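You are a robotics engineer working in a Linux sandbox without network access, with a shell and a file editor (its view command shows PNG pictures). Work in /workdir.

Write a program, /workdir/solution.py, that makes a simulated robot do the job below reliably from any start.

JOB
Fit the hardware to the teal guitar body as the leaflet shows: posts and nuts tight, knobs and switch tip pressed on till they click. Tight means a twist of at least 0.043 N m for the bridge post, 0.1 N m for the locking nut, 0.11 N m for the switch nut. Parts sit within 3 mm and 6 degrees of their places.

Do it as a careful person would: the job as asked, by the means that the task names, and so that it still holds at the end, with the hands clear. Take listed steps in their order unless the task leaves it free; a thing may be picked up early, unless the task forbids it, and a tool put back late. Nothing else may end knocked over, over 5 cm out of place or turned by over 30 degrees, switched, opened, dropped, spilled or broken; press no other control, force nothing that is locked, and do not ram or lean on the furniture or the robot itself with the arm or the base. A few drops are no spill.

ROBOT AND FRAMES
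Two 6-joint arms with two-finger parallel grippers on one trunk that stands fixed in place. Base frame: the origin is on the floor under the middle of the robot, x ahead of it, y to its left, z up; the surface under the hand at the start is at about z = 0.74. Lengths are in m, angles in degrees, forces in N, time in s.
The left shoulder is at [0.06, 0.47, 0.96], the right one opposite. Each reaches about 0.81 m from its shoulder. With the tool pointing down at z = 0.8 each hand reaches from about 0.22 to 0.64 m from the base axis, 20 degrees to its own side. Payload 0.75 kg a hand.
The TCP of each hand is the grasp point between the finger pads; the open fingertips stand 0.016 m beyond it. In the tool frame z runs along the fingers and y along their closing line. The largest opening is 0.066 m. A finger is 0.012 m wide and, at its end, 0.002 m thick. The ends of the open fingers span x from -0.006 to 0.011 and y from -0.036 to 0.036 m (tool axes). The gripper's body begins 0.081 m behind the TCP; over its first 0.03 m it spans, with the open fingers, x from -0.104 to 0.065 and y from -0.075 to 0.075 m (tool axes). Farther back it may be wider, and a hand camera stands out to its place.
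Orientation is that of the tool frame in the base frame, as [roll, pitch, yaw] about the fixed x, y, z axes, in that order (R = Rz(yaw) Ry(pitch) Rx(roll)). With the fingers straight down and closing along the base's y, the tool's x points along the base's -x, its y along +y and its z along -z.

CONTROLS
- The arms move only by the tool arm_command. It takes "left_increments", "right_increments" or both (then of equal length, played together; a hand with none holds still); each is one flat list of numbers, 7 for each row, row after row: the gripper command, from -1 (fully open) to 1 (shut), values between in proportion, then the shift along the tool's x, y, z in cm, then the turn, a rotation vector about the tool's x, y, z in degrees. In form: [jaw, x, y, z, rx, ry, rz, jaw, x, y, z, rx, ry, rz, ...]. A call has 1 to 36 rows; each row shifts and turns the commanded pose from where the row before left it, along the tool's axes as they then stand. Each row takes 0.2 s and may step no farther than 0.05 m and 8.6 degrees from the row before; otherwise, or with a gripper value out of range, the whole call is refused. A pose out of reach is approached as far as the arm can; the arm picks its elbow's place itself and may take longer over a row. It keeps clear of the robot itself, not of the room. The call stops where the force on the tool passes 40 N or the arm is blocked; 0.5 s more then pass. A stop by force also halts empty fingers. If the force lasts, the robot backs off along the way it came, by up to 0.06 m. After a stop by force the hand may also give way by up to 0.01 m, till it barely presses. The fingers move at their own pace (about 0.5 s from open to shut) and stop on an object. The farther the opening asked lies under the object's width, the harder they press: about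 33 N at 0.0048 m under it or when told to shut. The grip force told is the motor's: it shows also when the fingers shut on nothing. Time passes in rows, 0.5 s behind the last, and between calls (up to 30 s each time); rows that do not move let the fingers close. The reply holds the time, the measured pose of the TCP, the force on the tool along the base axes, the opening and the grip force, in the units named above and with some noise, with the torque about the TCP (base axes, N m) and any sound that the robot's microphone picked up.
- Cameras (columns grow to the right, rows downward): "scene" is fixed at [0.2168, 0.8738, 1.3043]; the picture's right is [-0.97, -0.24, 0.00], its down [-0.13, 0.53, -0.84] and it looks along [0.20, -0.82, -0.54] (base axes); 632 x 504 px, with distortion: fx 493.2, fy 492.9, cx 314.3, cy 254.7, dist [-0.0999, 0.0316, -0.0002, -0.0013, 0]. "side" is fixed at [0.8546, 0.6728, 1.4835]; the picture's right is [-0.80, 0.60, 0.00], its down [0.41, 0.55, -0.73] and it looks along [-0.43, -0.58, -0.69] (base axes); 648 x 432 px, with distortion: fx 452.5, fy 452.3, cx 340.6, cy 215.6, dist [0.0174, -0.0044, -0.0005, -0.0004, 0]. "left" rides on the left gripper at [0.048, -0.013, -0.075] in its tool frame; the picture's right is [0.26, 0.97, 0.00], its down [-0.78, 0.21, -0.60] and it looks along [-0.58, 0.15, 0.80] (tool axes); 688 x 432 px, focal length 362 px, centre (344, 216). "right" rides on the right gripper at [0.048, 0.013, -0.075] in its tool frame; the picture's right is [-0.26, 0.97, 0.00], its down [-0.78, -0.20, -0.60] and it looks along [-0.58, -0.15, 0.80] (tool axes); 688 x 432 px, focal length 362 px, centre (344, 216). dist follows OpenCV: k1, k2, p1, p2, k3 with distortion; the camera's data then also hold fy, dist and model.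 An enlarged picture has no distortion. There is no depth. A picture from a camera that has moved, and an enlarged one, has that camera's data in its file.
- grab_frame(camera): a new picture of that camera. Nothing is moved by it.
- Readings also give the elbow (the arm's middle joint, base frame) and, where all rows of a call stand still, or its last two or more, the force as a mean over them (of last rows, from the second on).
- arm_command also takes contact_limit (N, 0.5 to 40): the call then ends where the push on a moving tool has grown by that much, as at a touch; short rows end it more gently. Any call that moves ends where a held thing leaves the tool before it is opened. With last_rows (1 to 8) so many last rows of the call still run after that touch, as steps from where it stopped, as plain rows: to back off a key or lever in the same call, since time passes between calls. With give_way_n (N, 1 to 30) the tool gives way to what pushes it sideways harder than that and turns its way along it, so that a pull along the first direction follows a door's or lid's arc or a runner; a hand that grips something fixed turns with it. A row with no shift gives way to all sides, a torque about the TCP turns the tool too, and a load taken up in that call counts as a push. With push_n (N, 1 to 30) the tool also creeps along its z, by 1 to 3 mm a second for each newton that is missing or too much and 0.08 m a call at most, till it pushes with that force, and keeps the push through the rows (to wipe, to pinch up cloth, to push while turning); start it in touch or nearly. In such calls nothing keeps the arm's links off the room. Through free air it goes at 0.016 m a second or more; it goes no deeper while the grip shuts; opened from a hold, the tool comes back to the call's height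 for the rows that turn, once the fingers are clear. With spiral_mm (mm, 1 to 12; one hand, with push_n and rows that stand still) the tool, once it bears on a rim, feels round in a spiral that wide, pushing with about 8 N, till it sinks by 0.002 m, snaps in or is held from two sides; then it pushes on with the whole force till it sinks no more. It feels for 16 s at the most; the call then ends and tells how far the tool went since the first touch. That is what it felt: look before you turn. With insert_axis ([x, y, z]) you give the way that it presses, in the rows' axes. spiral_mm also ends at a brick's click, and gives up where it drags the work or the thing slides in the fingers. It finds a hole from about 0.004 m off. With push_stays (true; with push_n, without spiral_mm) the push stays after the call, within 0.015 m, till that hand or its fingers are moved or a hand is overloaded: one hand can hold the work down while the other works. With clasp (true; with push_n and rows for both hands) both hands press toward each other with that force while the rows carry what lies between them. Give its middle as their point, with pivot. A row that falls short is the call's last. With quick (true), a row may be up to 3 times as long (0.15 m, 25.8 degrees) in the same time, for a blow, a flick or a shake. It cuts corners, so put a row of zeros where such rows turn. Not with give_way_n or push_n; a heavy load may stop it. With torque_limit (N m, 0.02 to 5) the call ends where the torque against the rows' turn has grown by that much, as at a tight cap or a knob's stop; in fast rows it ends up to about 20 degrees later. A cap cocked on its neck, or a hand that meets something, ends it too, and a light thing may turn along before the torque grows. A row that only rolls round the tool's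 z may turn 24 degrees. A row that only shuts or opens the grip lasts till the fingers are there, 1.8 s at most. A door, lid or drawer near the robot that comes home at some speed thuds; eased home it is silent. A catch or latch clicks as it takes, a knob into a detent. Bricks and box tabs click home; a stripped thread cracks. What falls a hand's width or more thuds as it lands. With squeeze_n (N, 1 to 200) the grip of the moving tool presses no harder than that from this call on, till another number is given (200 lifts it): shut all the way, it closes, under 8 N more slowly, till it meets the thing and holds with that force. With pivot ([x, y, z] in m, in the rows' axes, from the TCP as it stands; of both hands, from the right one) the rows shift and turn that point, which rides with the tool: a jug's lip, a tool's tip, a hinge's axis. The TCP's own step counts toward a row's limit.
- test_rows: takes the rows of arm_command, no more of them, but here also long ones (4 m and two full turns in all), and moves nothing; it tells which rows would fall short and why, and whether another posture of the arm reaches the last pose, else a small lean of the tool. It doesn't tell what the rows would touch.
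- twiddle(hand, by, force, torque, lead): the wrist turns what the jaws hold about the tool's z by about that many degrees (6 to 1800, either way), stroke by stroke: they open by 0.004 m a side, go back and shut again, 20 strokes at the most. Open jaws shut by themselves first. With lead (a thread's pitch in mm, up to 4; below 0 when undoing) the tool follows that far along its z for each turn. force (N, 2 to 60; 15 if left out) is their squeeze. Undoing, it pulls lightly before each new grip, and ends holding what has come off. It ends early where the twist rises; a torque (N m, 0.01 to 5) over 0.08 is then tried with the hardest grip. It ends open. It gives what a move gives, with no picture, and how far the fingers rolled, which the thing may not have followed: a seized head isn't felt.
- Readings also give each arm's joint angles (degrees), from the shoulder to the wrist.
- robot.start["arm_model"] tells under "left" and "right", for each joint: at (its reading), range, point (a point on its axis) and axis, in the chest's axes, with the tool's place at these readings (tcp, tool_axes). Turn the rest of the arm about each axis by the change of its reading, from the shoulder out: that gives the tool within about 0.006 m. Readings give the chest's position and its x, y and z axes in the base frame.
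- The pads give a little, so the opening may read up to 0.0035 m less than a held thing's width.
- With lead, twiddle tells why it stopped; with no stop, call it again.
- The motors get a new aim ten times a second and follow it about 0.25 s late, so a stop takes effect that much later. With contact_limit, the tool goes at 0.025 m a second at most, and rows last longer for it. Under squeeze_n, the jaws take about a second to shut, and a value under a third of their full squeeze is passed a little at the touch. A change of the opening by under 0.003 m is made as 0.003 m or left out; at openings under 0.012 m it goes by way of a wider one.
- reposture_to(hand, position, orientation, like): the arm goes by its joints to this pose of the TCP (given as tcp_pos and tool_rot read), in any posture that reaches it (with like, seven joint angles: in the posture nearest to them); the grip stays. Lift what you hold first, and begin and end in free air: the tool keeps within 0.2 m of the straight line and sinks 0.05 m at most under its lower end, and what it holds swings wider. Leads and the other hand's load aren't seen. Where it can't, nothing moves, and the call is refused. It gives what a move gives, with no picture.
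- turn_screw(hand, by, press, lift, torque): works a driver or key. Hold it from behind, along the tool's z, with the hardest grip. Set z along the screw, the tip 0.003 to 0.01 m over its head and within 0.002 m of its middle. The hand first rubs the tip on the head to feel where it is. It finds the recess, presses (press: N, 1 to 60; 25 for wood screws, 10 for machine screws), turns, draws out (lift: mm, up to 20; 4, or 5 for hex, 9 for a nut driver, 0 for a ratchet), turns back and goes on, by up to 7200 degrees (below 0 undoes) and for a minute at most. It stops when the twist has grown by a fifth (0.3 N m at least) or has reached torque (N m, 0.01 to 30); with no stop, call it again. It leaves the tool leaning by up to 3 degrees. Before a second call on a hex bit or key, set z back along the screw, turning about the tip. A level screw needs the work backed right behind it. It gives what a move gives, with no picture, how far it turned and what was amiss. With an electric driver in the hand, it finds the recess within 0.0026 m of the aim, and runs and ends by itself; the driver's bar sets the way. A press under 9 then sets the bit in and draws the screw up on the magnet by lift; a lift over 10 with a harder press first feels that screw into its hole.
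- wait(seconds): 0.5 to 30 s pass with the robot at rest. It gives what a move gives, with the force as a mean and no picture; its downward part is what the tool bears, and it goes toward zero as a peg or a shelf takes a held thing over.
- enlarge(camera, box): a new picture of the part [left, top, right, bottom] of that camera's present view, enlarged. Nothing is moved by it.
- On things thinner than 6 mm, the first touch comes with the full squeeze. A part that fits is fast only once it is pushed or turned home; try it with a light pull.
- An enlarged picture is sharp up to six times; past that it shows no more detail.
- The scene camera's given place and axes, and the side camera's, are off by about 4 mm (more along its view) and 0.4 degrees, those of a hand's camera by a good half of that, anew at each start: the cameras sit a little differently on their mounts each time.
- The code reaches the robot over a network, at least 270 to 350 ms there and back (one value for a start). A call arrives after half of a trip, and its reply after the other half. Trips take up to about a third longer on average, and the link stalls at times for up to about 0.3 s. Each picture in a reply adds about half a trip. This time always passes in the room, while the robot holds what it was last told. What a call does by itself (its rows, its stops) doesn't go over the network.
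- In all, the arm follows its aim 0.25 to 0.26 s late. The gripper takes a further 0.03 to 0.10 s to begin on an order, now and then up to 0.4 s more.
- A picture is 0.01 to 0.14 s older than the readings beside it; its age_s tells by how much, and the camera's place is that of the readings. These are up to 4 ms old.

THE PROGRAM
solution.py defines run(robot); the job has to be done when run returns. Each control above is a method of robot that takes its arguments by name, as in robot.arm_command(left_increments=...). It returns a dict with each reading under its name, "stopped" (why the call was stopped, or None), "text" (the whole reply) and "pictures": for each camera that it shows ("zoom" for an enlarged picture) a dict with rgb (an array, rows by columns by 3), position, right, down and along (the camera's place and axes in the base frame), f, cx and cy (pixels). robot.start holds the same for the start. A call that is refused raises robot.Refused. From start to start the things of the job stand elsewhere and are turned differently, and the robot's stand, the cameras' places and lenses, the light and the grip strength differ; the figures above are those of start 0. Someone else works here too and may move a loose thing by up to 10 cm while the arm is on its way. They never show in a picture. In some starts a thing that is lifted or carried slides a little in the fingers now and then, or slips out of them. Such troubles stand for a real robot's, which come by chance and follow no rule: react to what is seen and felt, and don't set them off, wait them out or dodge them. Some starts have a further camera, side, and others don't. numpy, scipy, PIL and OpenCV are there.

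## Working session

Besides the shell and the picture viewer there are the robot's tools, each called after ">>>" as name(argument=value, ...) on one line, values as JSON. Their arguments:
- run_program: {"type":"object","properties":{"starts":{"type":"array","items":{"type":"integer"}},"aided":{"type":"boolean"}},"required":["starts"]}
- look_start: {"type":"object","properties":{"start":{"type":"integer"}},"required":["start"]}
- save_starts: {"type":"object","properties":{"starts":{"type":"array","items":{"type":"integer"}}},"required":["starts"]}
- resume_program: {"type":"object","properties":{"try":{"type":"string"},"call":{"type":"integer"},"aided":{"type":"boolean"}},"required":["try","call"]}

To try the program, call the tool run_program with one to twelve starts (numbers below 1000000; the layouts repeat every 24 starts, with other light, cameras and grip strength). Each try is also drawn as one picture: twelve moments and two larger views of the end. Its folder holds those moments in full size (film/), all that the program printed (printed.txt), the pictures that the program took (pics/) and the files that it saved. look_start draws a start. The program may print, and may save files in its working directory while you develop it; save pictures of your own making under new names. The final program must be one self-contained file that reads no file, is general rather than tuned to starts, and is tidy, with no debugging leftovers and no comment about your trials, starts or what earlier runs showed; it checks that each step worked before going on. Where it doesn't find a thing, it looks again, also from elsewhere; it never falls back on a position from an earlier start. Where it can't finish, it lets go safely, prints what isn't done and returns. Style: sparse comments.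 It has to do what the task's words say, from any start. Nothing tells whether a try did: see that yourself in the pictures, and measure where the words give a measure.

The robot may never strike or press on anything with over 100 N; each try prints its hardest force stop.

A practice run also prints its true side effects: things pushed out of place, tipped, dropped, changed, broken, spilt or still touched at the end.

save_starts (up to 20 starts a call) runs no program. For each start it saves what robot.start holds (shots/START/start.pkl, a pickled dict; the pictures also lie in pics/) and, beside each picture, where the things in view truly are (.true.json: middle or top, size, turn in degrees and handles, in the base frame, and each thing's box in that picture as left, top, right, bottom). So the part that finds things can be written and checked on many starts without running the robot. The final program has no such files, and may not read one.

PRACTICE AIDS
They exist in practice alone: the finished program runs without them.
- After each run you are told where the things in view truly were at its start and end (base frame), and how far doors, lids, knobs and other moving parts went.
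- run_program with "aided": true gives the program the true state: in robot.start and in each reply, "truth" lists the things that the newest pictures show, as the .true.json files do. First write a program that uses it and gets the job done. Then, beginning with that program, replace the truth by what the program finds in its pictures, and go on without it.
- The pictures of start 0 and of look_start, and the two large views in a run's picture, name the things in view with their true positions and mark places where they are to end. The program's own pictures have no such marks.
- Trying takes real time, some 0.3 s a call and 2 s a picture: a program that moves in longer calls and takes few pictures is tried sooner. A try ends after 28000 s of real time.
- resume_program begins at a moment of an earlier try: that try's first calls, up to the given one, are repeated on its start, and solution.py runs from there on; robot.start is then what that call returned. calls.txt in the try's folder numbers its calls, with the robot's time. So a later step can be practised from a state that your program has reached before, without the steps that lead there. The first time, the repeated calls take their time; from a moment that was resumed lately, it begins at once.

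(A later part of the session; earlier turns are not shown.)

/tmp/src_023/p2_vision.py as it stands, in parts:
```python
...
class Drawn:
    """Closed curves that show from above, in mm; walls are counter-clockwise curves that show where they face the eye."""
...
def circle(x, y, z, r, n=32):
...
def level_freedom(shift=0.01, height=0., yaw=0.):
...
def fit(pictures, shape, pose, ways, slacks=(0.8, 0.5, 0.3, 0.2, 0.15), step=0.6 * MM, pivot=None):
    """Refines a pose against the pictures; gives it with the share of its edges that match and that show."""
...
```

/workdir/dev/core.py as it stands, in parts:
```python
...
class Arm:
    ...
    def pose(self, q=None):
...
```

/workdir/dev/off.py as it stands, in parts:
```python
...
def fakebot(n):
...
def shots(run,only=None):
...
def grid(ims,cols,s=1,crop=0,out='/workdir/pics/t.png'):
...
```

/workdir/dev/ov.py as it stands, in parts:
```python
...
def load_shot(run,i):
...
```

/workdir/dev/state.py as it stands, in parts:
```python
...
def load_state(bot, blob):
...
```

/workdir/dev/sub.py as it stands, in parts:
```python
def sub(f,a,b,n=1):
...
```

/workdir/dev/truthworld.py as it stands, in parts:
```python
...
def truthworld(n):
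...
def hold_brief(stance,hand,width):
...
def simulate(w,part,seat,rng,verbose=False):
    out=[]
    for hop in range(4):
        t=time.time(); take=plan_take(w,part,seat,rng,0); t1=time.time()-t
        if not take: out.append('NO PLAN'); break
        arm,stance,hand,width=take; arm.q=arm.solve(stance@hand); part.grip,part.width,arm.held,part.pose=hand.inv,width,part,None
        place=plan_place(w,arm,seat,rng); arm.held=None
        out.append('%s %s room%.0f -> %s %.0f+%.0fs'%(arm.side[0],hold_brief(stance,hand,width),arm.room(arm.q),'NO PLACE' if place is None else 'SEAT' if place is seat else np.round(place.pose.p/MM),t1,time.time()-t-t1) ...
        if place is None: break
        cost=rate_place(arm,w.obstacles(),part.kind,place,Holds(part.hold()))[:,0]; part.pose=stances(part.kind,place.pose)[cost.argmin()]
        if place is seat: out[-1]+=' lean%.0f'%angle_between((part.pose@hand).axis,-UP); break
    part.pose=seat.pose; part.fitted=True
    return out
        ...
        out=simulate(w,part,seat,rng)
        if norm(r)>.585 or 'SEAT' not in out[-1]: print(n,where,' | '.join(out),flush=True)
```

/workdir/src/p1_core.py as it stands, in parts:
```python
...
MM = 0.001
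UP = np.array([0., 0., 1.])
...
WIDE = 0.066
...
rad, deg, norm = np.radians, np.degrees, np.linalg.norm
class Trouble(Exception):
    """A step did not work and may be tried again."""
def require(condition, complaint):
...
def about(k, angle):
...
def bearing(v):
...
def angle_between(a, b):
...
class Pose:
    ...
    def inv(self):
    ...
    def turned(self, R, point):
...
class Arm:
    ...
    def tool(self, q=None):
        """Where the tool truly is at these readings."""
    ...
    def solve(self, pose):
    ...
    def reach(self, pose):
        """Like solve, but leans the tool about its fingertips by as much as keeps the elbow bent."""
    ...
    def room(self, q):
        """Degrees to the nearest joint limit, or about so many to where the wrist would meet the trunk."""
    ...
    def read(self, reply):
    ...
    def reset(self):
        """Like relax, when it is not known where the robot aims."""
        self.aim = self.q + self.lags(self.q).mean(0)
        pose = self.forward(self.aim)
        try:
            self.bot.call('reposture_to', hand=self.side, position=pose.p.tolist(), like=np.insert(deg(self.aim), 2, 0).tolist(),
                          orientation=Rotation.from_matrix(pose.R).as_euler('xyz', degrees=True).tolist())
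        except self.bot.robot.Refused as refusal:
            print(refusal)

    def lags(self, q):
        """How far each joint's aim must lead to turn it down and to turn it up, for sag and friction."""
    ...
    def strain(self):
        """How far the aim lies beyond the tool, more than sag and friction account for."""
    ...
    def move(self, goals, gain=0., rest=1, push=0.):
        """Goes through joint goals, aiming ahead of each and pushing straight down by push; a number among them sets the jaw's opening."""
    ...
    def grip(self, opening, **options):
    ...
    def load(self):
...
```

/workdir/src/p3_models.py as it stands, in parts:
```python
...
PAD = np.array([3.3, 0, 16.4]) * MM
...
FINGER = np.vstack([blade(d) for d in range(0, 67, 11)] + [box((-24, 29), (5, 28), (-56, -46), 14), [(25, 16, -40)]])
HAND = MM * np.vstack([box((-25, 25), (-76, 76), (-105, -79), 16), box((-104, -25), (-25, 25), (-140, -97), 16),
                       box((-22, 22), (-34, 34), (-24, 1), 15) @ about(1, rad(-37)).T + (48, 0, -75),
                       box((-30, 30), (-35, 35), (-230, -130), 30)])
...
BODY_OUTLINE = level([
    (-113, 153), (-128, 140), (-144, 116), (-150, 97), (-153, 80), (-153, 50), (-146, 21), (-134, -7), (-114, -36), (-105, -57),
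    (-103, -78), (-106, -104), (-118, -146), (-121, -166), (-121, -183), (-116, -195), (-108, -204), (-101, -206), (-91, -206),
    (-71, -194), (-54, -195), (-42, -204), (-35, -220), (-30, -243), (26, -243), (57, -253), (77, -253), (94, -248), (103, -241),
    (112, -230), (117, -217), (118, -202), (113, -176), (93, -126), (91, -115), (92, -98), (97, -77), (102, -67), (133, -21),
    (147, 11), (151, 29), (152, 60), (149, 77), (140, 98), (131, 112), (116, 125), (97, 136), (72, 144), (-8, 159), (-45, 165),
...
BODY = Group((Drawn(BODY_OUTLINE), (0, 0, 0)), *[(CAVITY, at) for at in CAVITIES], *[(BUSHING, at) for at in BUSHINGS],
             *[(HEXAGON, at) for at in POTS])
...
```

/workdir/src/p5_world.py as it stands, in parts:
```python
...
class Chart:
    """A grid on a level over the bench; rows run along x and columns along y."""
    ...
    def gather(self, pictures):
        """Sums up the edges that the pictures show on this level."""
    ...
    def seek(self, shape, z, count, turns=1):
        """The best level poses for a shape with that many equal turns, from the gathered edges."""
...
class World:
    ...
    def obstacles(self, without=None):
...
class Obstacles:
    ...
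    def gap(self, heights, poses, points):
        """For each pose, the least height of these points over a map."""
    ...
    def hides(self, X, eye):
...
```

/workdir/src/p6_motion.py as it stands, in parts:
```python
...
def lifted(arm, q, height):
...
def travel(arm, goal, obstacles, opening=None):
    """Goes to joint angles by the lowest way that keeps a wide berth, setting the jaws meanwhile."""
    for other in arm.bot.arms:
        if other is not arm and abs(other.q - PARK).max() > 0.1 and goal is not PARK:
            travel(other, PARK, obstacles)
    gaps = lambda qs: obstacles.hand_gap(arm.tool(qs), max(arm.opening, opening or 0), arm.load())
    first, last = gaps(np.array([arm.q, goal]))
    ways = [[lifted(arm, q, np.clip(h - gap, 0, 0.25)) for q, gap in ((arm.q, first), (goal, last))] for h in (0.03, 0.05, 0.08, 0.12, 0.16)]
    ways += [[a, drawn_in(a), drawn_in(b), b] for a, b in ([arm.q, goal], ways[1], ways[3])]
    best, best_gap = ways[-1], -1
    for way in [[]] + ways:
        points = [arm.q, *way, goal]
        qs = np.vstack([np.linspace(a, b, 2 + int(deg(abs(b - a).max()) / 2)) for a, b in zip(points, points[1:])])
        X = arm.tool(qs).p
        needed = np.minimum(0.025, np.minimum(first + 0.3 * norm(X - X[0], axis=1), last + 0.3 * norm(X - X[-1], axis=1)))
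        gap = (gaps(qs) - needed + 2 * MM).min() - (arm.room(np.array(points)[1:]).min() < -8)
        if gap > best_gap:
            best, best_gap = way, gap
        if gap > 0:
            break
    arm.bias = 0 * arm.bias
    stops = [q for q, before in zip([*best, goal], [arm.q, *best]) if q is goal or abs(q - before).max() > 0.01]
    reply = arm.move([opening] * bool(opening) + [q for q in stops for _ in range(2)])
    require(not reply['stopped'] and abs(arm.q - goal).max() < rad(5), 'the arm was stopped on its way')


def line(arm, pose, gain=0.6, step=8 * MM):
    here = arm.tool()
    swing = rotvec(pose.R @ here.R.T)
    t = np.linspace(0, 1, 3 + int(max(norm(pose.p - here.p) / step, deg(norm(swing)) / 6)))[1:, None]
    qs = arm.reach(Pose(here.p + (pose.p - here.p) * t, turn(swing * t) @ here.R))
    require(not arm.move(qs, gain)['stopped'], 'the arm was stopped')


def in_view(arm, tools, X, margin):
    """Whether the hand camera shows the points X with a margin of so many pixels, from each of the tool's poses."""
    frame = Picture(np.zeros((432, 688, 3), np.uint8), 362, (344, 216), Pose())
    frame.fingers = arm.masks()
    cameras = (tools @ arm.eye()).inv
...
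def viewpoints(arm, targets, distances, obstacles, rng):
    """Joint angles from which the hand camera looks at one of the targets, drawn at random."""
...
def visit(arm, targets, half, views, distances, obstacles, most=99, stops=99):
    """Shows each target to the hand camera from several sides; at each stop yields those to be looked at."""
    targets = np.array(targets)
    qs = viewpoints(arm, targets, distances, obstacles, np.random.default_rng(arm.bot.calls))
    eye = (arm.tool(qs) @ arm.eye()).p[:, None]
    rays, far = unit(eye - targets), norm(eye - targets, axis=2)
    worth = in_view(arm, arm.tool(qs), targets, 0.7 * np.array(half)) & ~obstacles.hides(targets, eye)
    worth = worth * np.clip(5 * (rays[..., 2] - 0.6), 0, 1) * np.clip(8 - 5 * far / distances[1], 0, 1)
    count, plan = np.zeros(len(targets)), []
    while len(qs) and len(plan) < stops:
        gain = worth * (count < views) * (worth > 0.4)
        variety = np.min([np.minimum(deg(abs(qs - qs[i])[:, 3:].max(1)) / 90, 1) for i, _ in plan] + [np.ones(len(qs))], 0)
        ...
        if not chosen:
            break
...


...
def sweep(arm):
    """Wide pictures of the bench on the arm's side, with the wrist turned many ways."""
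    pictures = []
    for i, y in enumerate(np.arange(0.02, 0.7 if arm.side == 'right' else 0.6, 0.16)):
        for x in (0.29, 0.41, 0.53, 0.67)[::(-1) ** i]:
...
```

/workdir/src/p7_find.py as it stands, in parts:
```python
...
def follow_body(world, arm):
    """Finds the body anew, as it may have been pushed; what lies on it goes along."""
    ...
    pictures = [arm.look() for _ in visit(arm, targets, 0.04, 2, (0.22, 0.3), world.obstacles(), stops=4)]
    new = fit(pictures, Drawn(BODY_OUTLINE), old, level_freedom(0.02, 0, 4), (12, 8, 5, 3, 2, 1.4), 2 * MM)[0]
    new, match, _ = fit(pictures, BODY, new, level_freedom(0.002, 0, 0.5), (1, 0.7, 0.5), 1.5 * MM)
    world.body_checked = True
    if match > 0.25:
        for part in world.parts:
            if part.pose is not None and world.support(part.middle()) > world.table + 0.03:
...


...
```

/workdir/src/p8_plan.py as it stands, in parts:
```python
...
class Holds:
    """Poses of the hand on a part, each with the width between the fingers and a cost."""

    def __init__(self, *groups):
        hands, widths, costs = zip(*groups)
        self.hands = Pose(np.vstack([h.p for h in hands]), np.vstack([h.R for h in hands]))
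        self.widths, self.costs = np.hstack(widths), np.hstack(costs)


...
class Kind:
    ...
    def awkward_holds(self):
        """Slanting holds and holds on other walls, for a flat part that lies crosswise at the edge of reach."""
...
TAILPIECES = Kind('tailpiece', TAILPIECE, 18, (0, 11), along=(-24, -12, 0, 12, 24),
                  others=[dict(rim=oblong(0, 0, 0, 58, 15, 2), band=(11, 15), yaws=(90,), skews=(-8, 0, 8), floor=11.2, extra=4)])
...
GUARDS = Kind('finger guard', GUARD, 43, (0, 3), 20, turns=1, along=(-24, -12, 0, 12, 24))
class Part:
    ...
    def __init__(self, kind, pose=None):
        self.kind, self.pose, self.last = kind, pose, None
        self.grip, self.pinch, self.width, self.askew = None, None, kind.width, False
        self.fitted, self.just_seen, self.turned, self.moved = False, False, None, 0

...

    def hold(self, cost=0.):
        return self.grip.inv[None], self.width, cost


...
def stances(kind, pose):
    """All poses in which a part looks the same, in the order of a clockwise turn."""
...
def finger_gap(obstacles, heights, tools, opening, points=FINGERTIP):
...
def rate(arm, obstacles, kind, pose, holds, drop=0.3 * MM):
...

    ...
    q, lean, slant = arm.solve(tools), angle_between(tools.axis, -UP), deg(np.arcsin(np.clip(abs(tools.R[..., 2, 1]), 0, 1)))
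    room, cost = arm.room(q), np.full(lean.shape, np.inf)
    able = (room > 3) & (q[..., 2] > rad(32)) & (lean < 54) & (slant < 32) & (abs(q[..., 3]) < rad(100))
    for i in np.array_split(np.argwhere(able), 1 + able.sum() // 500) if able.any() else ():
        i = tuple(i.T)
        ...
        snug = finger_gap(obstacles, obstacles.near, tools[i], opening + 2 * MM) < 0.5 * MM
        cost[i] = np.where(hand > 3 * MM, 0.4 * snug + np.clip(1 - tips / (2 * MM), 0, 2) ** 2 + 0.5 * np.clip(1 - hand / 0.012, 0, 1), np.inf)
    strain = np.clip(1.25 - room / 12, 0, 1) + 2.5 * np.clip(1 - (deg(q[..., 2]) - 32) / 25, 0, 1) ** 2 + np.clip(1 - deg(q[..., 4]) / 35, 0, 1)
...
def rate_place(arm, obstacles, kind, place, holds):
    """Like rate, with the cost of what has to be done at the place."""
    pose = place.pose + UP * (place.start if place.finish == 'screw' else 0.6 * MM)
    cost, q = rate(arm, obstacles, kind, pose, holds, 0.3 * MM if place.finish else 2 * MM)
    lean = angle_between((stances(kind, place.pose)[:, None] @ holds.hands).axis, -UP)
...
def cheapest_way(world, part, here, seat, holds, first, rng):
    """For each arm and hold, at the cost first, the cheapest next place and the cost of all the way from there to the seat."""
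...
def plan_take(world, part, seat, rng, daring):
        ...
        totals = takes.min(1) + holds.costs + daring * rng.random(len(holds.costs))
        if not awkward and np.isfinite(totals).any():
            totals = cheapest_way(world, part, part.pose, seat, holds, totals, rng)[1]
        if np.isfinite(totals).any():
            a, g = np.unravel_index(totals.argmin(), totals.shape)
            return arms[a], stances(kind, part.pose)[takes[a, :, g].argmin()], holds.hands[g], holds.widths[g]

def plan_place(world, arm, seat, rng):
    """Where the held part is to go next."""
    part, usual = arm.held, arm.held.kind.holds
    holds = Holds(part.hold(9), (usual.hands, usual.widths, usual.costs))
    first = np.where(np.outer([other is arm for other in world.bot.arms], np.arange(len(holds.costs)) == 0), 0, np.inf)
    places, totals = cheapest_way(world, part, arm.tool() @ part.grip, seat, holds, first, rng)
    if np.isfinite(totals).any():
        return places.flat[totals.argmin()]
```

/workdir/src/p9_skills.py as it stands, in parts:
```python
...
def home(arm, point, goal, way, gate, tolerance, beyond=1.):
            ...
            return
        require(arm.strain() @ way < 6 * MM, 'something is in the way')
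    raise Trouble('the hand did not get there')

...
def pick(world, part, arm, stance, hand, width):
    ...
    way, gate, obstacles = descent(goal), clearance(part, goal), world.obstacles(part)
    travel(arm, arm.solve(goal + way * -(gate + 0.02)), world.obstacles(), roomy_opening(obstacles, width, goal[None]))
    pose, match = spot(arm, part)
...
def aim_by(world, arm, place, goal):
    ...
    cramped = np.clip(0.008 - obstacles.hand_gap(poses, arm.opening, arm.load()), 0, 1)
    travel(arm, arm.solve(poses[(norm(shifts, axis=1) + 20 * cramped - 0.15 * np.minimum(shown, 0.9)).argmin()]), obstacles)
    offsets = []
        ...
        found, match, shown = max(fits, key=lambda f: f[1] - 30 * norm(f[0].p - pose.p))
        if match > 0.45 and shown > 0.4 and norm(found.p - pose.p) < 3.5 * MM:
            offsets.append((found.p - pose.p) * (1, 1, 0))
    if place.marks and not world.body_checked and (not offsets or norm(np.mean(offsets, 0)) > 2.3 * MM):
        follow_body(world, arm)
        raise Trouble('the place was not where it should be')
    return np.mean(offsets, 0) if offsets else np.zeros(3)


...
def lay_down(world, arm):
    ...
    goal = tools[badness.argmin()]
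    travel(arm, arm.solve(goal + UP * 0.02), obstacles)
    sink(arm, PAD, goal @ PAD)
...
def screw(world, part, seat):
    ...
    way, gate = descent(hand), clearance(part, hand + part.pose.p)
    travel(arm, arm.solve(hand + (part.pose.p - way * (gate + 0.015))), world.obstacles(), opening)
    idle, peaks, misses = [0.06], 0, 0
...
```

```bash
cd /workdir && cat > /tmp/drift.py <<'E'
exec(open('/workdir/dev/off.py').read())
from PIL import Image
ims=[]
for run in ('027_start16','027_start9'):
  L=pickle.load(open('/workdir/runs/%s/log.pkl'%run,'rb')); b=fakebot(int(run.split('start')[1]))
  for a,arm in enumerate(b.arms):
    im=np.full((6*60,1500,3),255,np.uint8); last=None
    for j in range(6): cv2.line(im,(0,j*60+30),(1500,j*60+30),(200,200,200))
    for e in L:
        q=e['qs'][a]
        if e['name']=='reposture_to' and e['kw']['hand']==arm.side: cv2.line(im,(e['n'],0),(e['n'],360),(0,200,0))
        if last is not None and arm.side+'_increments' in e['kw']:
            d,u=arm.lags(q); lead=e['aims'][a]-q
            for j in range(6):
                if abs(q[j]-last[j])>rad(.15):
                    m=deg(lead[j]-(u[j] if q[j]>last[j] else d[j])); cv2.circle(im,(e['n'],int(j*60+30-m*14)),1,(0,0,255) if q[j]>last[j] else (255,0,0),-1)
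        last=q
    ims.append(im)
grid(ims,1)
E
python /tmp/drift.py
```

```text
(no output)
```

View /workdir/pics/t.png

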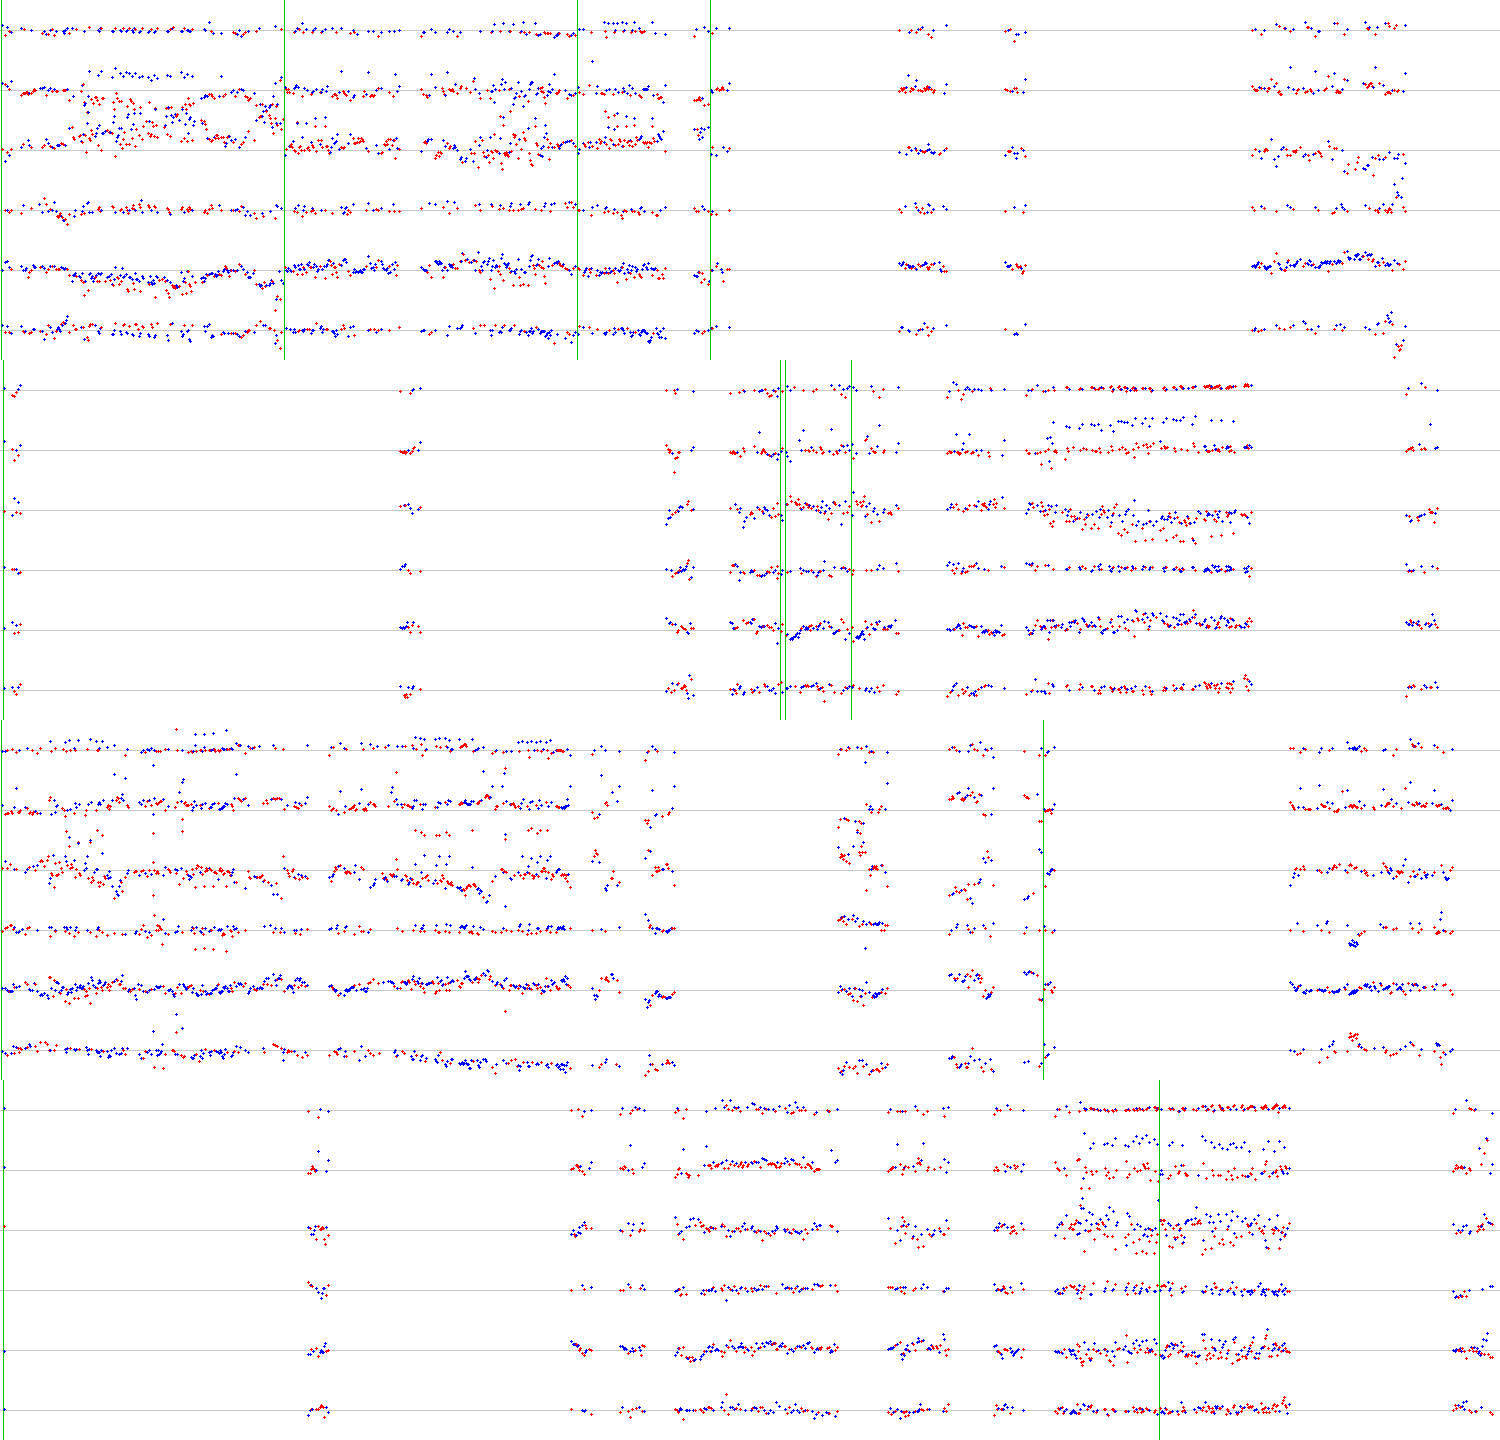

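```bash
cd /workdir && export OMP_NUM_THREADS=1 && cat > /tmp/t1.py <<'E'
exec(open('/workdir/dev/off.py').read())
b=fakebot(9); w=load_state(b,open('runs/027_start9/state_705.bin','rb').read())
ob=w.obstacles(); arm=b.right; arm.opening=.02; arm.held=None
X=np.array([[.417,-.419,.744]])
for op in (.022,.06):
  arm.opening=op
  for half in (.064,.04):
    qs=viewpoints(arm,X,(.16,.24),ob,np.random.default_rng(0)); 
    eye=(arm.tool(qs)@arm.eye()).p[:,None]
    print(op,half,len(qs),in_view(arm,arm.tool(qs),X,.7*half).sum(),(~ob.hides(X,eye)).sum())
im=np.uint8(np.clip((ob.close-.72)*2000,0,255)); im=cv2.applyColorMap(im,cv2.COLORMAP_JET)
cv2.imwrite('pics/t.png',im[::-1,::-1][50:700,150:1500]); print(w.front,w.body.p,w.mat.p)
E
python /tmp/t1.py
```

```text
0.022 0.064 307 0 307
0.022 0.04 307 38 307
0.06 0.064 279 74 279
0.06 0.04 279 212 279
0.29600000000000004 [0.49 0.13 0.79] [0.48 0.37 0.75]
```

View /workdir/pics/t.png

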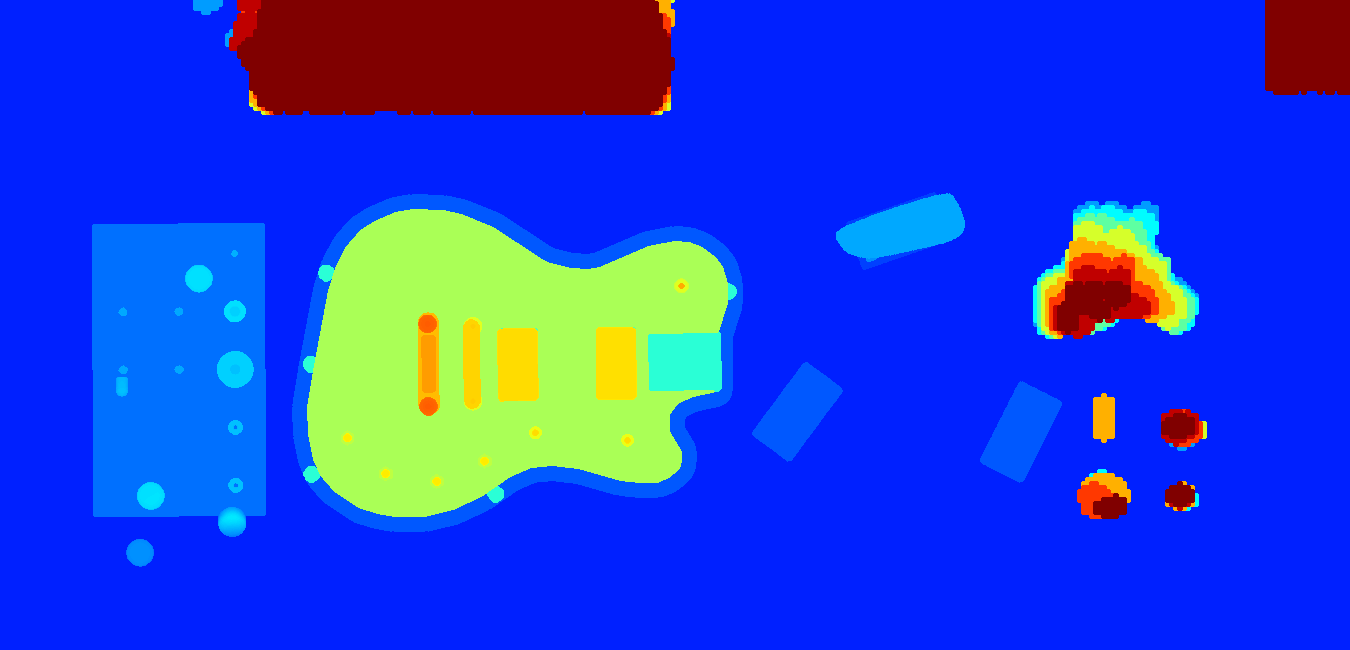

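```bash
cd /workdir && cat > /tmp/e.py <<'E'
exec(open('/workdir/dev/sub.py').read())
sub('p1',"""        \"\"\"Like relax, when it is not known where the robot aims.\"\"\"
        self.aim = self.q""","""        \"\"\"Like relax, by an absolute pose: the robot's aim drifts away from the sum of many increments.\"\"\"
        self.bias = 0 * self.bias
        self.aim = self.q""")
sub('p6',"""    arm.bias = 0 * arm.bias
    stops = [q for q, before in zip([*best, goal], [arm.q, *best]) if q is goal or abs(q - before).max() > 0.01]
    reply = arm.move([opening] * bool(opening) + [q for q in stops for _ in range(2)])
    require(not reply['stopped'] and abs(arm.q - goal).max() < rad(5), 'the arm was stopped on its way')
""","""    arm.bias = 0 * arm.bias
    stops = [q for q, before in zip([*best, goal], [arm.q, *best]) if q is goal or abs(q - before).max() > 0.01 for _ in range(2)]
    if opening:
        stops.insert(2 * (len(stops) > 2), opening)
    require(not arm.move(stops)['stopped'] and abs(arm.q - goal).max() < rad(5), 'the arm was stopped on its way')


def approach(arm, pose, obstacles, opening=None):
    \"\"\"Travels to a pose from which fine work begins.\"\"\"
    travel(arm, arm.reach(pose), obstacles, opening)
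    arm.reset()


def clear_view(arm):
    if not arm.held and arm.opening < WIDE - 3 * MM:
        above = lifted(arm, arm.q, 0.05)
        arm.move([above, WIDE, above], rest=3)
""")
sub('p6',"""    targets = np.array(targets)
    qs = viewpoints""","""    clear_view(arm)
    targets = np.array(targets)
    qs = viewpoints""")
sub('p6',"""    pictures = []
    for i, y in enumerate(""","""    clear_view(arm)
    pictures = []
    for i, y in enumerate(""")
sub('p9',"""        require(arm.strain() @ way < 6 * MM, 'something is in the way')
""","""        if arm.strain() @ way > 6 * MM:
            require(arm.force @ way > -4, 'something is in the way')
            arm.reset()
""")
sub('p9',"travel(arm, arm.solve(goal + way * -(gate + 0.02)), world","approach(arm, goal + way * -(gate + 0.02), world")
sub('p9',"travel(arm, arm.solve(poses[(norm(shifts, axis=1) + 20 * cramped - 0.15 * np.minimum(shown, 0.9)).argmin()]), obstacles)",
 "approach(arm, poses[(norm(shifts, axis=1) + 20 * cramped - 0.15 * np.minimum(shown, 0.9)).argmin()], obstacles)")
sub('p9',"travel(arm, arm.solve(goal + UP * 0.02), obstacles)","approach(arm, goal + UP * 0.02, obstacles)")
sub('p9',"travel(arm, arm.solve(hand + (part.pose.p - way * (gate + 0.015))), world","approach(arm, hand + (part.pose.p - way * (gate + 0.015)), world")
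E
python /tmp/e.py; cat dev/sub.py; python dev/ov.py 027_start16 3 .65 63 64 65 66 93 94 99 110 111 116 106 89; grep -n "aim_by" runs/027_start16/out.txt | sed -n 8,22p | cut -c1-120
```

```text
def sub(f,a,b,n=1):
    f=f if '/' in f else [g for g in __import__('glob').glob('/workdir/src/p*.py') if g.split('/')[-1].startswith(f)][0]
    s=open(f).read(); assert s.count(a)>=1,(f,a); assert n==0 or s.count(a)==1,('many',f,a); open(f,'w').write(s.replace(a,b))
414:[410 814s]       aim_by 8s [0. 0. 0.] s50
440:[433 853s]       aim_by 5s [-0.31  0.46  0.  ] s56
473:[458 893s]       aim_by 5s [-0.37  0.57  0.  ] s61
580:[576 1152s]       aim_by TROUBLE the place was not where it should be
586:[581 1166s]       aim_by 10s [0.21 0.01 0.  ] s71
671:[675 1396s]       aim_by 12s [0. 0. 0.] s75
705:[706 1444s]       aim_by 5s [0.52 0.05 0.  ] s81
715:[714 1455s]       aim_by 2s [0.51 0.23 0.  ] s84
748:[741 1505s]       aim_by 11s [-0.15 -0.13  0.  ] s89
789:[779 1576s]       aim_by TROUBLE the place was not where it should be
795:[783 1584s]       aim_by 4s [0. 0. 0.] s99
802:[788 1591s]       aim_by 2s [0. 0. 0.] s101
836:[814 1633s]       aim_by 5s [0.52 0.71 0.  ] s106
876:[850 1694s]       aim_by TROUBLE the place was not where it should be
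882:[854 1705s]       aim_by 6s [0. 0. 0.] s116
```

View /workdir/pics/t.png

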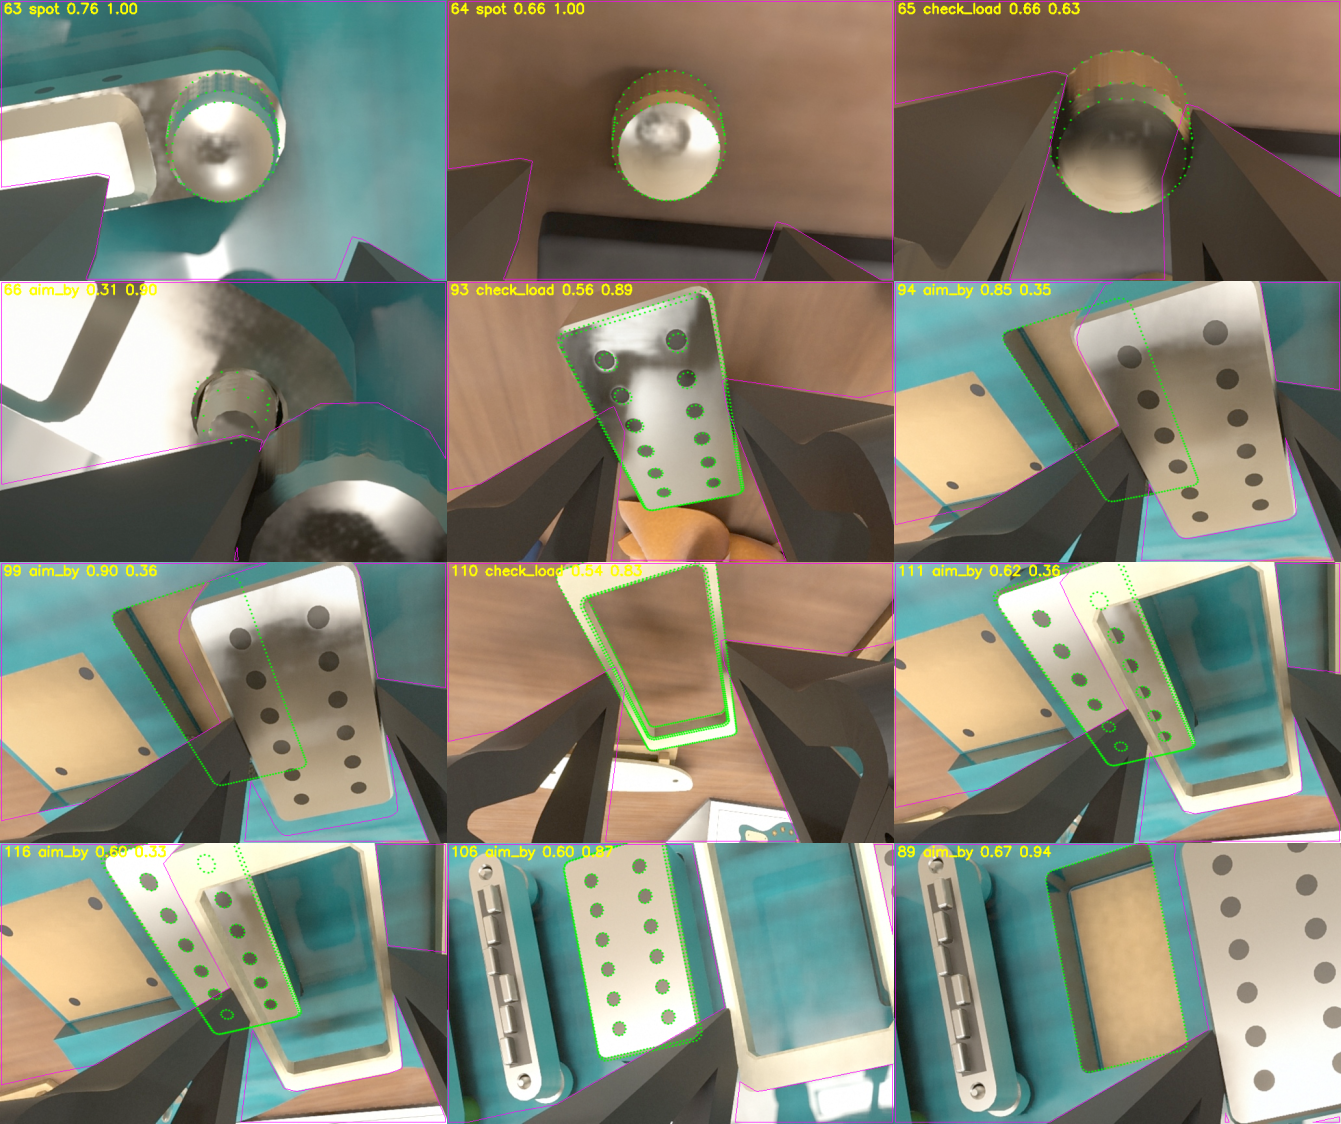

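```bash
cd /workdir && export OMP_NUM_THREADS=1 && cat > /tmp/t2.py <<'E'
__name__='x'
exec(open('/workdir/dev/ov.py').read())
run='/workdir/runs/027_start16'; S=pickle.load(open(run+'/shots.pkl','rb'))
groups=[]
for i,s in enumerate(S):
    if s['name']=='follow_body':
        if groups and groups[-1][-1]==i-1 and S[i-1]['side']==s['side']: groups[-1].append(i)
        else: groups.append([i])
true=Pose((.4893,.0749,.7888),about(2,rad(-.5)))
for g in groups:
    P=[load_shot(run,i) for i in g]; t=time.time()
    out=[]
    for new in Chart(true.p[2],4*MM,true.p[:2]-.12-.26,true.p[:2]+.38).gather(P).seek(BODY,true.p[2],2):
        a=new
        new,match,sh=fit(P,BODY,new,level_freedom(.005,0,2),(4,3,2,1.4,1,.7,.5),1.5*MM)
        out.append('%s %.1f -> %s %.2f m%.2f'%((a.p-true.p)[:2]/MM,bearing(a.R[:,0]),(new.p-true.p)[:2]/MM,bearing(new.R[:,0]),match))
    print(g,S[g[0]]['side'],out,'%.1fs'%(time.time()-t))
E
python /tmp/t2.py
```

```text
[0, 1, 2] left ['[ 0. -0.] -0.0 -> [-0.11  0.14] -0.39 m0.58', '[ -12. -188.] 176.6 -> [  -9.94 -189.45] 177.77 m0.17'] 1.6s
[3, 4, 5, 6] right ['[ 0. -0.] -0.0 -> [-0.37 -0.22] -0.37 m0.57', '[  -8. -192.] -179.3 -> [  -9.21 -190.12] -179.92 m0.20'] 1.7s
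[67, 68, 69, 70] left ['[ 0. -0.] 0.0 -> [-0.75  1.13] -0.20 m0.52', '[   0. -188.] -178.0 -> [   0.44 -188.66] -177.17 m0.13'] 1.7s
[95, 96, 97, 98] right ['[ 0. -0.] -0.0 -> [-1.22  0.41] -0.19 m0.48', '[   4. -336.] 178.0 -> [   3.46 -335.89] 179.01 m0.10'] 1.6s
[112, 113, 114, 115] right ['[ 0. -0.] -0.0 -> [-1.78  1.  ] 0.13 m0.41', '[  -4. -188.] -178.0 -> [  -6.11 -187.98] -178.27 m0.20'] 1.6s
```

```bash
cd /workdir && cat > /tmp/e.py <<'E'
exec(open('/workdir/dev/sub.py').read())
sub('p7',"""    new = fit(pictures, Drawn(BODY_OUTLINE), old, level_freedom(0.02, 0, 4), (12, 8, 5, 3, 2, 1.4), 2 * MM)[0]
    new, match, _ = fit(pictures, BODY, new, level_freedom(0.002, 0, 0.5), (1, 0.7, 0.5), 1.5 * MM)
    world.body_checked = True
    if match > 0.25:
""","""    new = Chart(old.p[2], 4 * MM, old.p[:2] - 0.38, old.p[:2] + 0.38).gather(pictures).seek(BODY, old.p[2], 1)[0]
    new, match, _ = fit(pictures, BODY, new, level_freedom(0.005, 0, 2), (4, 3, 2, 1.4, 1, 0.7, 0.5), 1.5 * MM)
    world.body_checked = True
    if match > 0.3 and norm(new @ old.inv @ targets - targets, axis=1).max() > 3 * MM:
""")
sub('p9',"""        if match > 0.45 and shown > 0.4 and norm(found.p - pose.p) < 3.5 * MM:
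            offsets.append((found.p - pose.p) * (1, 1, 0))
    if place.marks and not world.body_checked and (not offsets or norm(np.mean(offsets, 0)) > 2.3 * MM):
        follow_body(world, arm)
        raise Trouble('the place was not where it should be')
    return np.mean(offsets, 0) if offsets else np.zeros(3)
""","""        if match > 0.45 and match * shown > 0.16 and norm(found.p - pose.p) < 3.5 * MM:
            offsets.append((found.p - pose.p) * (1, 1, 0))
    offset = np.mean(offsets or [np.zeros(3)], 0)
    if place.marks and not world.body_checked and (not offsets or norm(offset) > 2.8 * MM):
        follow_body(world, arm)
        raise Trouble('the place does not show where it should be')
    return offset
""")
sub('p8',"""    \"\"\"Poses of the hand on a part, each with the width between the fingers and a cost.\"\"\"

    def __init__(self, *groups):
        hands, widths, costs = zip(*groups)
""","""    \"\"\"Poses of the hand on a part, each with the width between the fingers and a cost; slack eases the limits on their use.\"\"\"

    def __init__(self, *groups, slack=0):
        hands, widths, costs = zip(*groups)
        self.slack = slack
""")
sub('p8',"""    def hold(self, cost=0.):
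        return self.grip.inv[None], self.width, cost
""","""    def hold(self):
        return Holds((self.grip.inv[None], self.width, 9), slack=4)
""")
sub('p8',"""        self.kind, self.pose, self.last = kind, pose, None
""","""        self.kind, self.pose, self.last, self.stopover = kind, pose, None, None
""")
sub('p8',"""    room, cost = arm.room(q), np.full(lean.shape, np.inf)
    able = (room > 3) & (q[..., 2] > rad(32)) & (lean < 54) & (slant < 32) & (abs(q[..., 3]) < rad(100))
""","""    room, cost, slack = arm.room(q), np.full(lean.shape, np.inf), holds.slack
    able = np.min([room - 3, deg(q[..., 2]) - 32, 54 - lean, 32 - slant, 100 - deg(abs(q[..., 3]))], 0) > -slack
""")
sub('p8',"""np.where(hand > 3 * MM, 0.4""","""np.where(hand > (3 - slack / 2) * MM, 0.4""")
sub('p8',"""holds, 0.3 * MM if place.finish else 2 * MM)""","""holds, (0.3 if place.finish else 2) * MM + holds.slack * 0.3 * MM)""")
sub('p8',"""        if not awkward and np.isfinite(totals).any():
            totals = cheapest_way(world, part, part.pose, seat, holds, totals, rng)[1]
        if np.isfinite(totals).any():
            a, g = np.unravel_index(totals.argmin(), totals.shape)
""","""        places = np.full(totals.shape, seat)
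        if not awkward and np.isfinite(totals).any():
            places, totals = cheapest_way(world, part, part.pose, seat, holds, totals, rng)
        if np.isfinite(totals).any():
            a, g = np.unravel_index(totals.argmin(), totals.shape)
            part.stopover = None if places[a, g] is seat else places[a, g]
""")
sub('p8',"""    part, usual = arm.held, arm.held.kind.holds
    holds = Holds(part.hold(9), (usual.hands, usual.widths, usual.costs))
""","""    part, usual = arm.held, arm.held.kind.holds
    if np.isfinite(rate_place(arm, world.obstacles(), part.kind, part.stopover or seat, part.hold())).any():
        return part.stopover or seat
    holds = Holds(*[(h.hands, h.widths, h.costs) for h in (part.hold(), usual)])
""")
sub('p9',"Holds(part.hold()))","part.hold())")
sub('pA',"""            arm.reset()
            if arm.held and not""","""            arm.reset()
            if arm.held:
                arm.held.stopover = None
            if arm.held and not""")
sub('/workdir/dev/truthworld.py',"Holds(part.hold())","part.hold()")
sub('/workdir/dev/truthworld.py',"part.grip,part.width,arm.held,part.pose=hand.inv,width,part,None","part.grip,part.width,arm.held,part.pose=hand.inv.turned(about(1,rad(rng.normal()*1.5)),PAD)+rng.normal(size=3)*(1.2,0,.9)*MM,width,part,None")
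sub('/workdir/dev/truthworld.py',"if norm(r)>.585 or 'SEAT' not in out[-1]","if norm(r)>.66 or len(out)>2 or 'SEAT' not in out[-1]")
E
python /tmp/e.py; export OMP_NUM_THREADS=1; (time python dev/truthworld.py 0 1 2 3 4 5 6 7 8 9 10 11 > /tmp/tw1.txt 2>&1 & python dev/truthworld.py 12 13 14 15 16 17 18 19 20 21 22 23 > /tmp/tw2.txt 2>&1; wait); cat /tmp/tw1.txt /tmp/tw2.txt | sed 's/  */ /g' | cut -c1-420
```

```text
1 tailpiece d0.664 ang72 r lean38 roll6 skew25 w25.5 at[-2. 2. 7.] room7 -> [512. -24. 789.] 3+1s | l lean30 roll0 skew0 w18.0 at[-12. 0. 5.] room15 -> SEAT 0+0s lean30
3 finger guard d0.663 ang44 r lean38 roll0 skew0 w43.8 at[-0. 0. 1.] room6 -> SEAT 0+0s lean38
9 tailpiece d0.711 ang19 r lean38 roll0 skew0 w18.0 at[-24. 0. 6.] room7 -> [448. 20. 789.] 1+0s | l lean15 roll0 skew0 w18.0 at[1. 0. 4.] room17 -> SEAT 0+0s lean15
10 finger guard d0.647 ang66 r lean45 roll0 skew-17 w48.5 at[-3. 4. -3.] room7 -> NO PLACE 7+1s
12 finger guard d0.647 ang66 r lean45 roll0 skew17 w51.3 at[ 3. 2. -2.] room8 -> NO PLACE 8+1s
15 tailpiece d0.667 ang30 r lean38 roll0 skew0 w18.0 at[-12. 0. 6.] room12 -> SEAT 0+0s lean38
17 tailpiece d0.670 ang62 r lean45 roll0 skew-25 w29.3 at[3. 4. 7.] room8 -> [544. 0. 789.] 3+1s | l lean30 roll0 skew0 w18.0 at[-12. 0. 5.] room14 -> SEAT 0+0s lean30
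18 finger guard d0.654 ang90 NO PLAN
19 pickup ring d0.686 ang86 r lean38 roll0 skew90 w9.2 at[40. 4. 5.] room11 -> [ 468. -332. 740.] 4+1s | r lean8 roll0 skew0 w46.0 at[0. 0. 3.] room23 -> SEAT 0+0s lean8
20 tailpiece d0.723 ang87 NO PLAN
real	1m4.086s
user	1m1.196s
sys	0m1.579s
```

```bash
cd /workdir && export OMP_NUM_THREADS=1 && cat > /tmp/t3.py <<'E'
__name__='x'
exec(open('/workdir/dev/truthworld.py').read())
ims=[]
for n,kind in ((20,TAILPIECES),(18,GUARDS),(10,GUARDS),(12,GUARDS)):
    w=truthworld(n); part=[p for p in w.parts if p.kind is kind][0]; arm=w.bot.right
    ob=w.obstacles(part); holds=kind.awkward_holds()
    tools=stances(kind,part.pose)[:,None]@holds.hands; q=arm.solve(tools)
    lean=angle_between(tools.axis,-UP); able=(arm.room(q)>3)&(q[...,2]>rad(32))&(lean<54)
    print(n,kind.name,part.pose.p,bearing(part.pose.R[:,0]),len(holds.costs),'able',able.sum(), 'maxq3',deg(q[...,2].max()))
    for i in np.argwhere(able)[:12]:
        i=tuple(i); t=tools[i][None]; op=holds.widths[i[1]]
        print('  ',hold_brief(stances(kind,part.pose)[i[0]],holds.hands[i[1]],op),'tips %.1f hand %.1f %.1f'%(finger_gap(ob,ob.close,t,op)[0]/MM,ob.gap(ob.wide,t,HAND)[0]/MM,finger_gap(ob,ob.wide,t,op+.005,FINGER[8:])[0]/MM),deg(q[i]).round())
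    ob=w.obstacles(); im=cv2.applyColorMap(np.uint8(np.clip((ob.close-.72)*4000,0,255)),cv2.COLORMAP_JET); ims.append(im[::-1,::-1][100:650,850:1450])
grid(ims,4,.6)
E
python /tmp/t3.py
```

```text
20 tailpiece [ 0.78 -0.41  0.74] -82.0 33332 able 0 maxq3 38.4924280119574
18 finger guard [ 0.71 -0.4   0.75] -84.0 15260 able 0 maxq3 40.33965952681548
10 finger guard [ 0.69 -0.33  0.75] -102.0 15260 able 1401 maxq3 71.2962860086613
   lean45 roll-6 skew-25 w50.1 at[-20.   7.   1.] tips 2.5 hand 8.0 9.5 [  2.  63.  53.  53.  48. 100.]
   lean45 roll-6 skew-25 w51.3 at[-21.   7.   1.] tips 1.9 hand 7.3 8.8 [  2.  64.  53.  53.  48. 100.]
   lean45 roll-6 skew-25 w51.8 at[-21.   8.  -0.] tips 0.1 hand 6.6 8.1 [  2.  64.  53.  53.  48. 100.]
   lean45 roll0 skew-25 w47.0 at[-20.   5.   3.] tips 3.4 hand 12.2 14.4 [ 3. 60. 60. 55. 41. 94.]
   lean45 roll0 skew-25 w47.5 at[-21.   6.   2.] tips 0.6 hand 11.5 13.7 [ 3. 60. 60. 55. 41. 94.]
   lean45 roll0 skew-25 w48.7 at[-21.   6.   1.] tips -0.1 hand 10.8 12.9 [ 4. 60. 60. 55. 41. 94.]
   lean45 roll0 skew-25 w49.1 at[-22.   6.   1.] tips -1.8 hand 10.1 12.2 [ 4. 61. 60. 55. 41. 94.]
   lean45 roll0 skew-25 w49.1 at[-23.   6.   0.] tips -3.5 hand 9.4 16.5 [ 4. 61. 59. 55. 41. 94.]
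   lean45 roll0 skew-25 w50.3 at[-23.   7.  -1.] tips -4.2 hand 8.7 15.8 [ 4. 61. 59. 54. 41. 94.]
   lean45 roll0 skew-25 w50.3 at[-24.   7.  -1.] tips -4.9 hand 8.0 15.1 [ 4. 61. 59. 54. 41. 94.]
   lean45 roll0 skew-25 w51.3 at[-24.   8.  -2.] tips -5.6 hand 7.3 14.4 [ 4. 61. 58. 54. 41. 94.]
   lean45 roll0 skew-25 w51.3 at[-25.   8.  -3.] tips -6.3 hand 6.6 13.7 [ 4. 62. 58. 54. 41. 94.]
12 finger guard [ 0.69 -0.31  0.75] -51.0 15260 able 1327 maxq3 70.69373911983875
   lean31 roll6 skew0 w39.9 at[-24.   2.   1.] tips 0.0 hand 47.3 12.7 [ 25.  67.  39. -31.  65.  89.]
   lean31 roll6 skew0 w40.0 at[-23.   2.  -0.] tips -0.9 hand 46.4 11.8 [ 25.  67.  38. -31.  65.  89.]
   lean31 roll6 skew0 w40.4 at[-23.   2.  -1.] tips 1.2 hand 45.5 10.9 [ 25.  67.  38. -31.  65.  89.]
   lean31 roll6 skew0 w40.4 at[-22.   2.  -2.] tips 0.4 hand 44.7 10.1 [ 25.  67.  38. -31.  65.  89.]
   lean38 roll6 skew0 w39.7 at[-24.   2.   2.] tips -0.1 hand 35.9 11.0 [ 28.  67.  41. -40.  64.  96.]
   lean38 roll6 skew0 w39.8 at[-23.   2.   1.] tips -0.9 hand 35.1 10.2 [ 28.  67.  41. -40.  64.  96.]
   lean38 roll6 skew0 w40.0 at[-23.   2.   0.] tips -1.7 hand 34.3 9.4 [ 28.  67.  41. -40.  64.  96.]
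   lean16 roll6 skew9 w42.3 at[-24.   2.  -0.] tips 6.1 hand 60.6 15.8 [ 20.  67.  34. -11.  67.  66.]
   lean23 roll6 skew9 w42.3 at[-24.   2.  -0.] tips 5.6 hand 49.9 13.9 [ 22.  64.  43. -21.  60.  74.]
   lean23 roll6 skew9 w42.3 at[-23.   2.  -1.] tips 4.6 hand 49.0 13.0 [ 22.  64.  43. -21.  60.  74.]
   lean23 roll6 skew9 w42.3 at[-23.   2.  -2.] tips 3.7 hand 48.1 12.0 [ 22.  64.  42. -21.  60.  74.]
   lean31 roll6 skew9 w42.2 at[-24.   2.   1.] tips 6.0 hand 39.2 12.5 [ 25.  62.  49. -31.  55.  83.]
```

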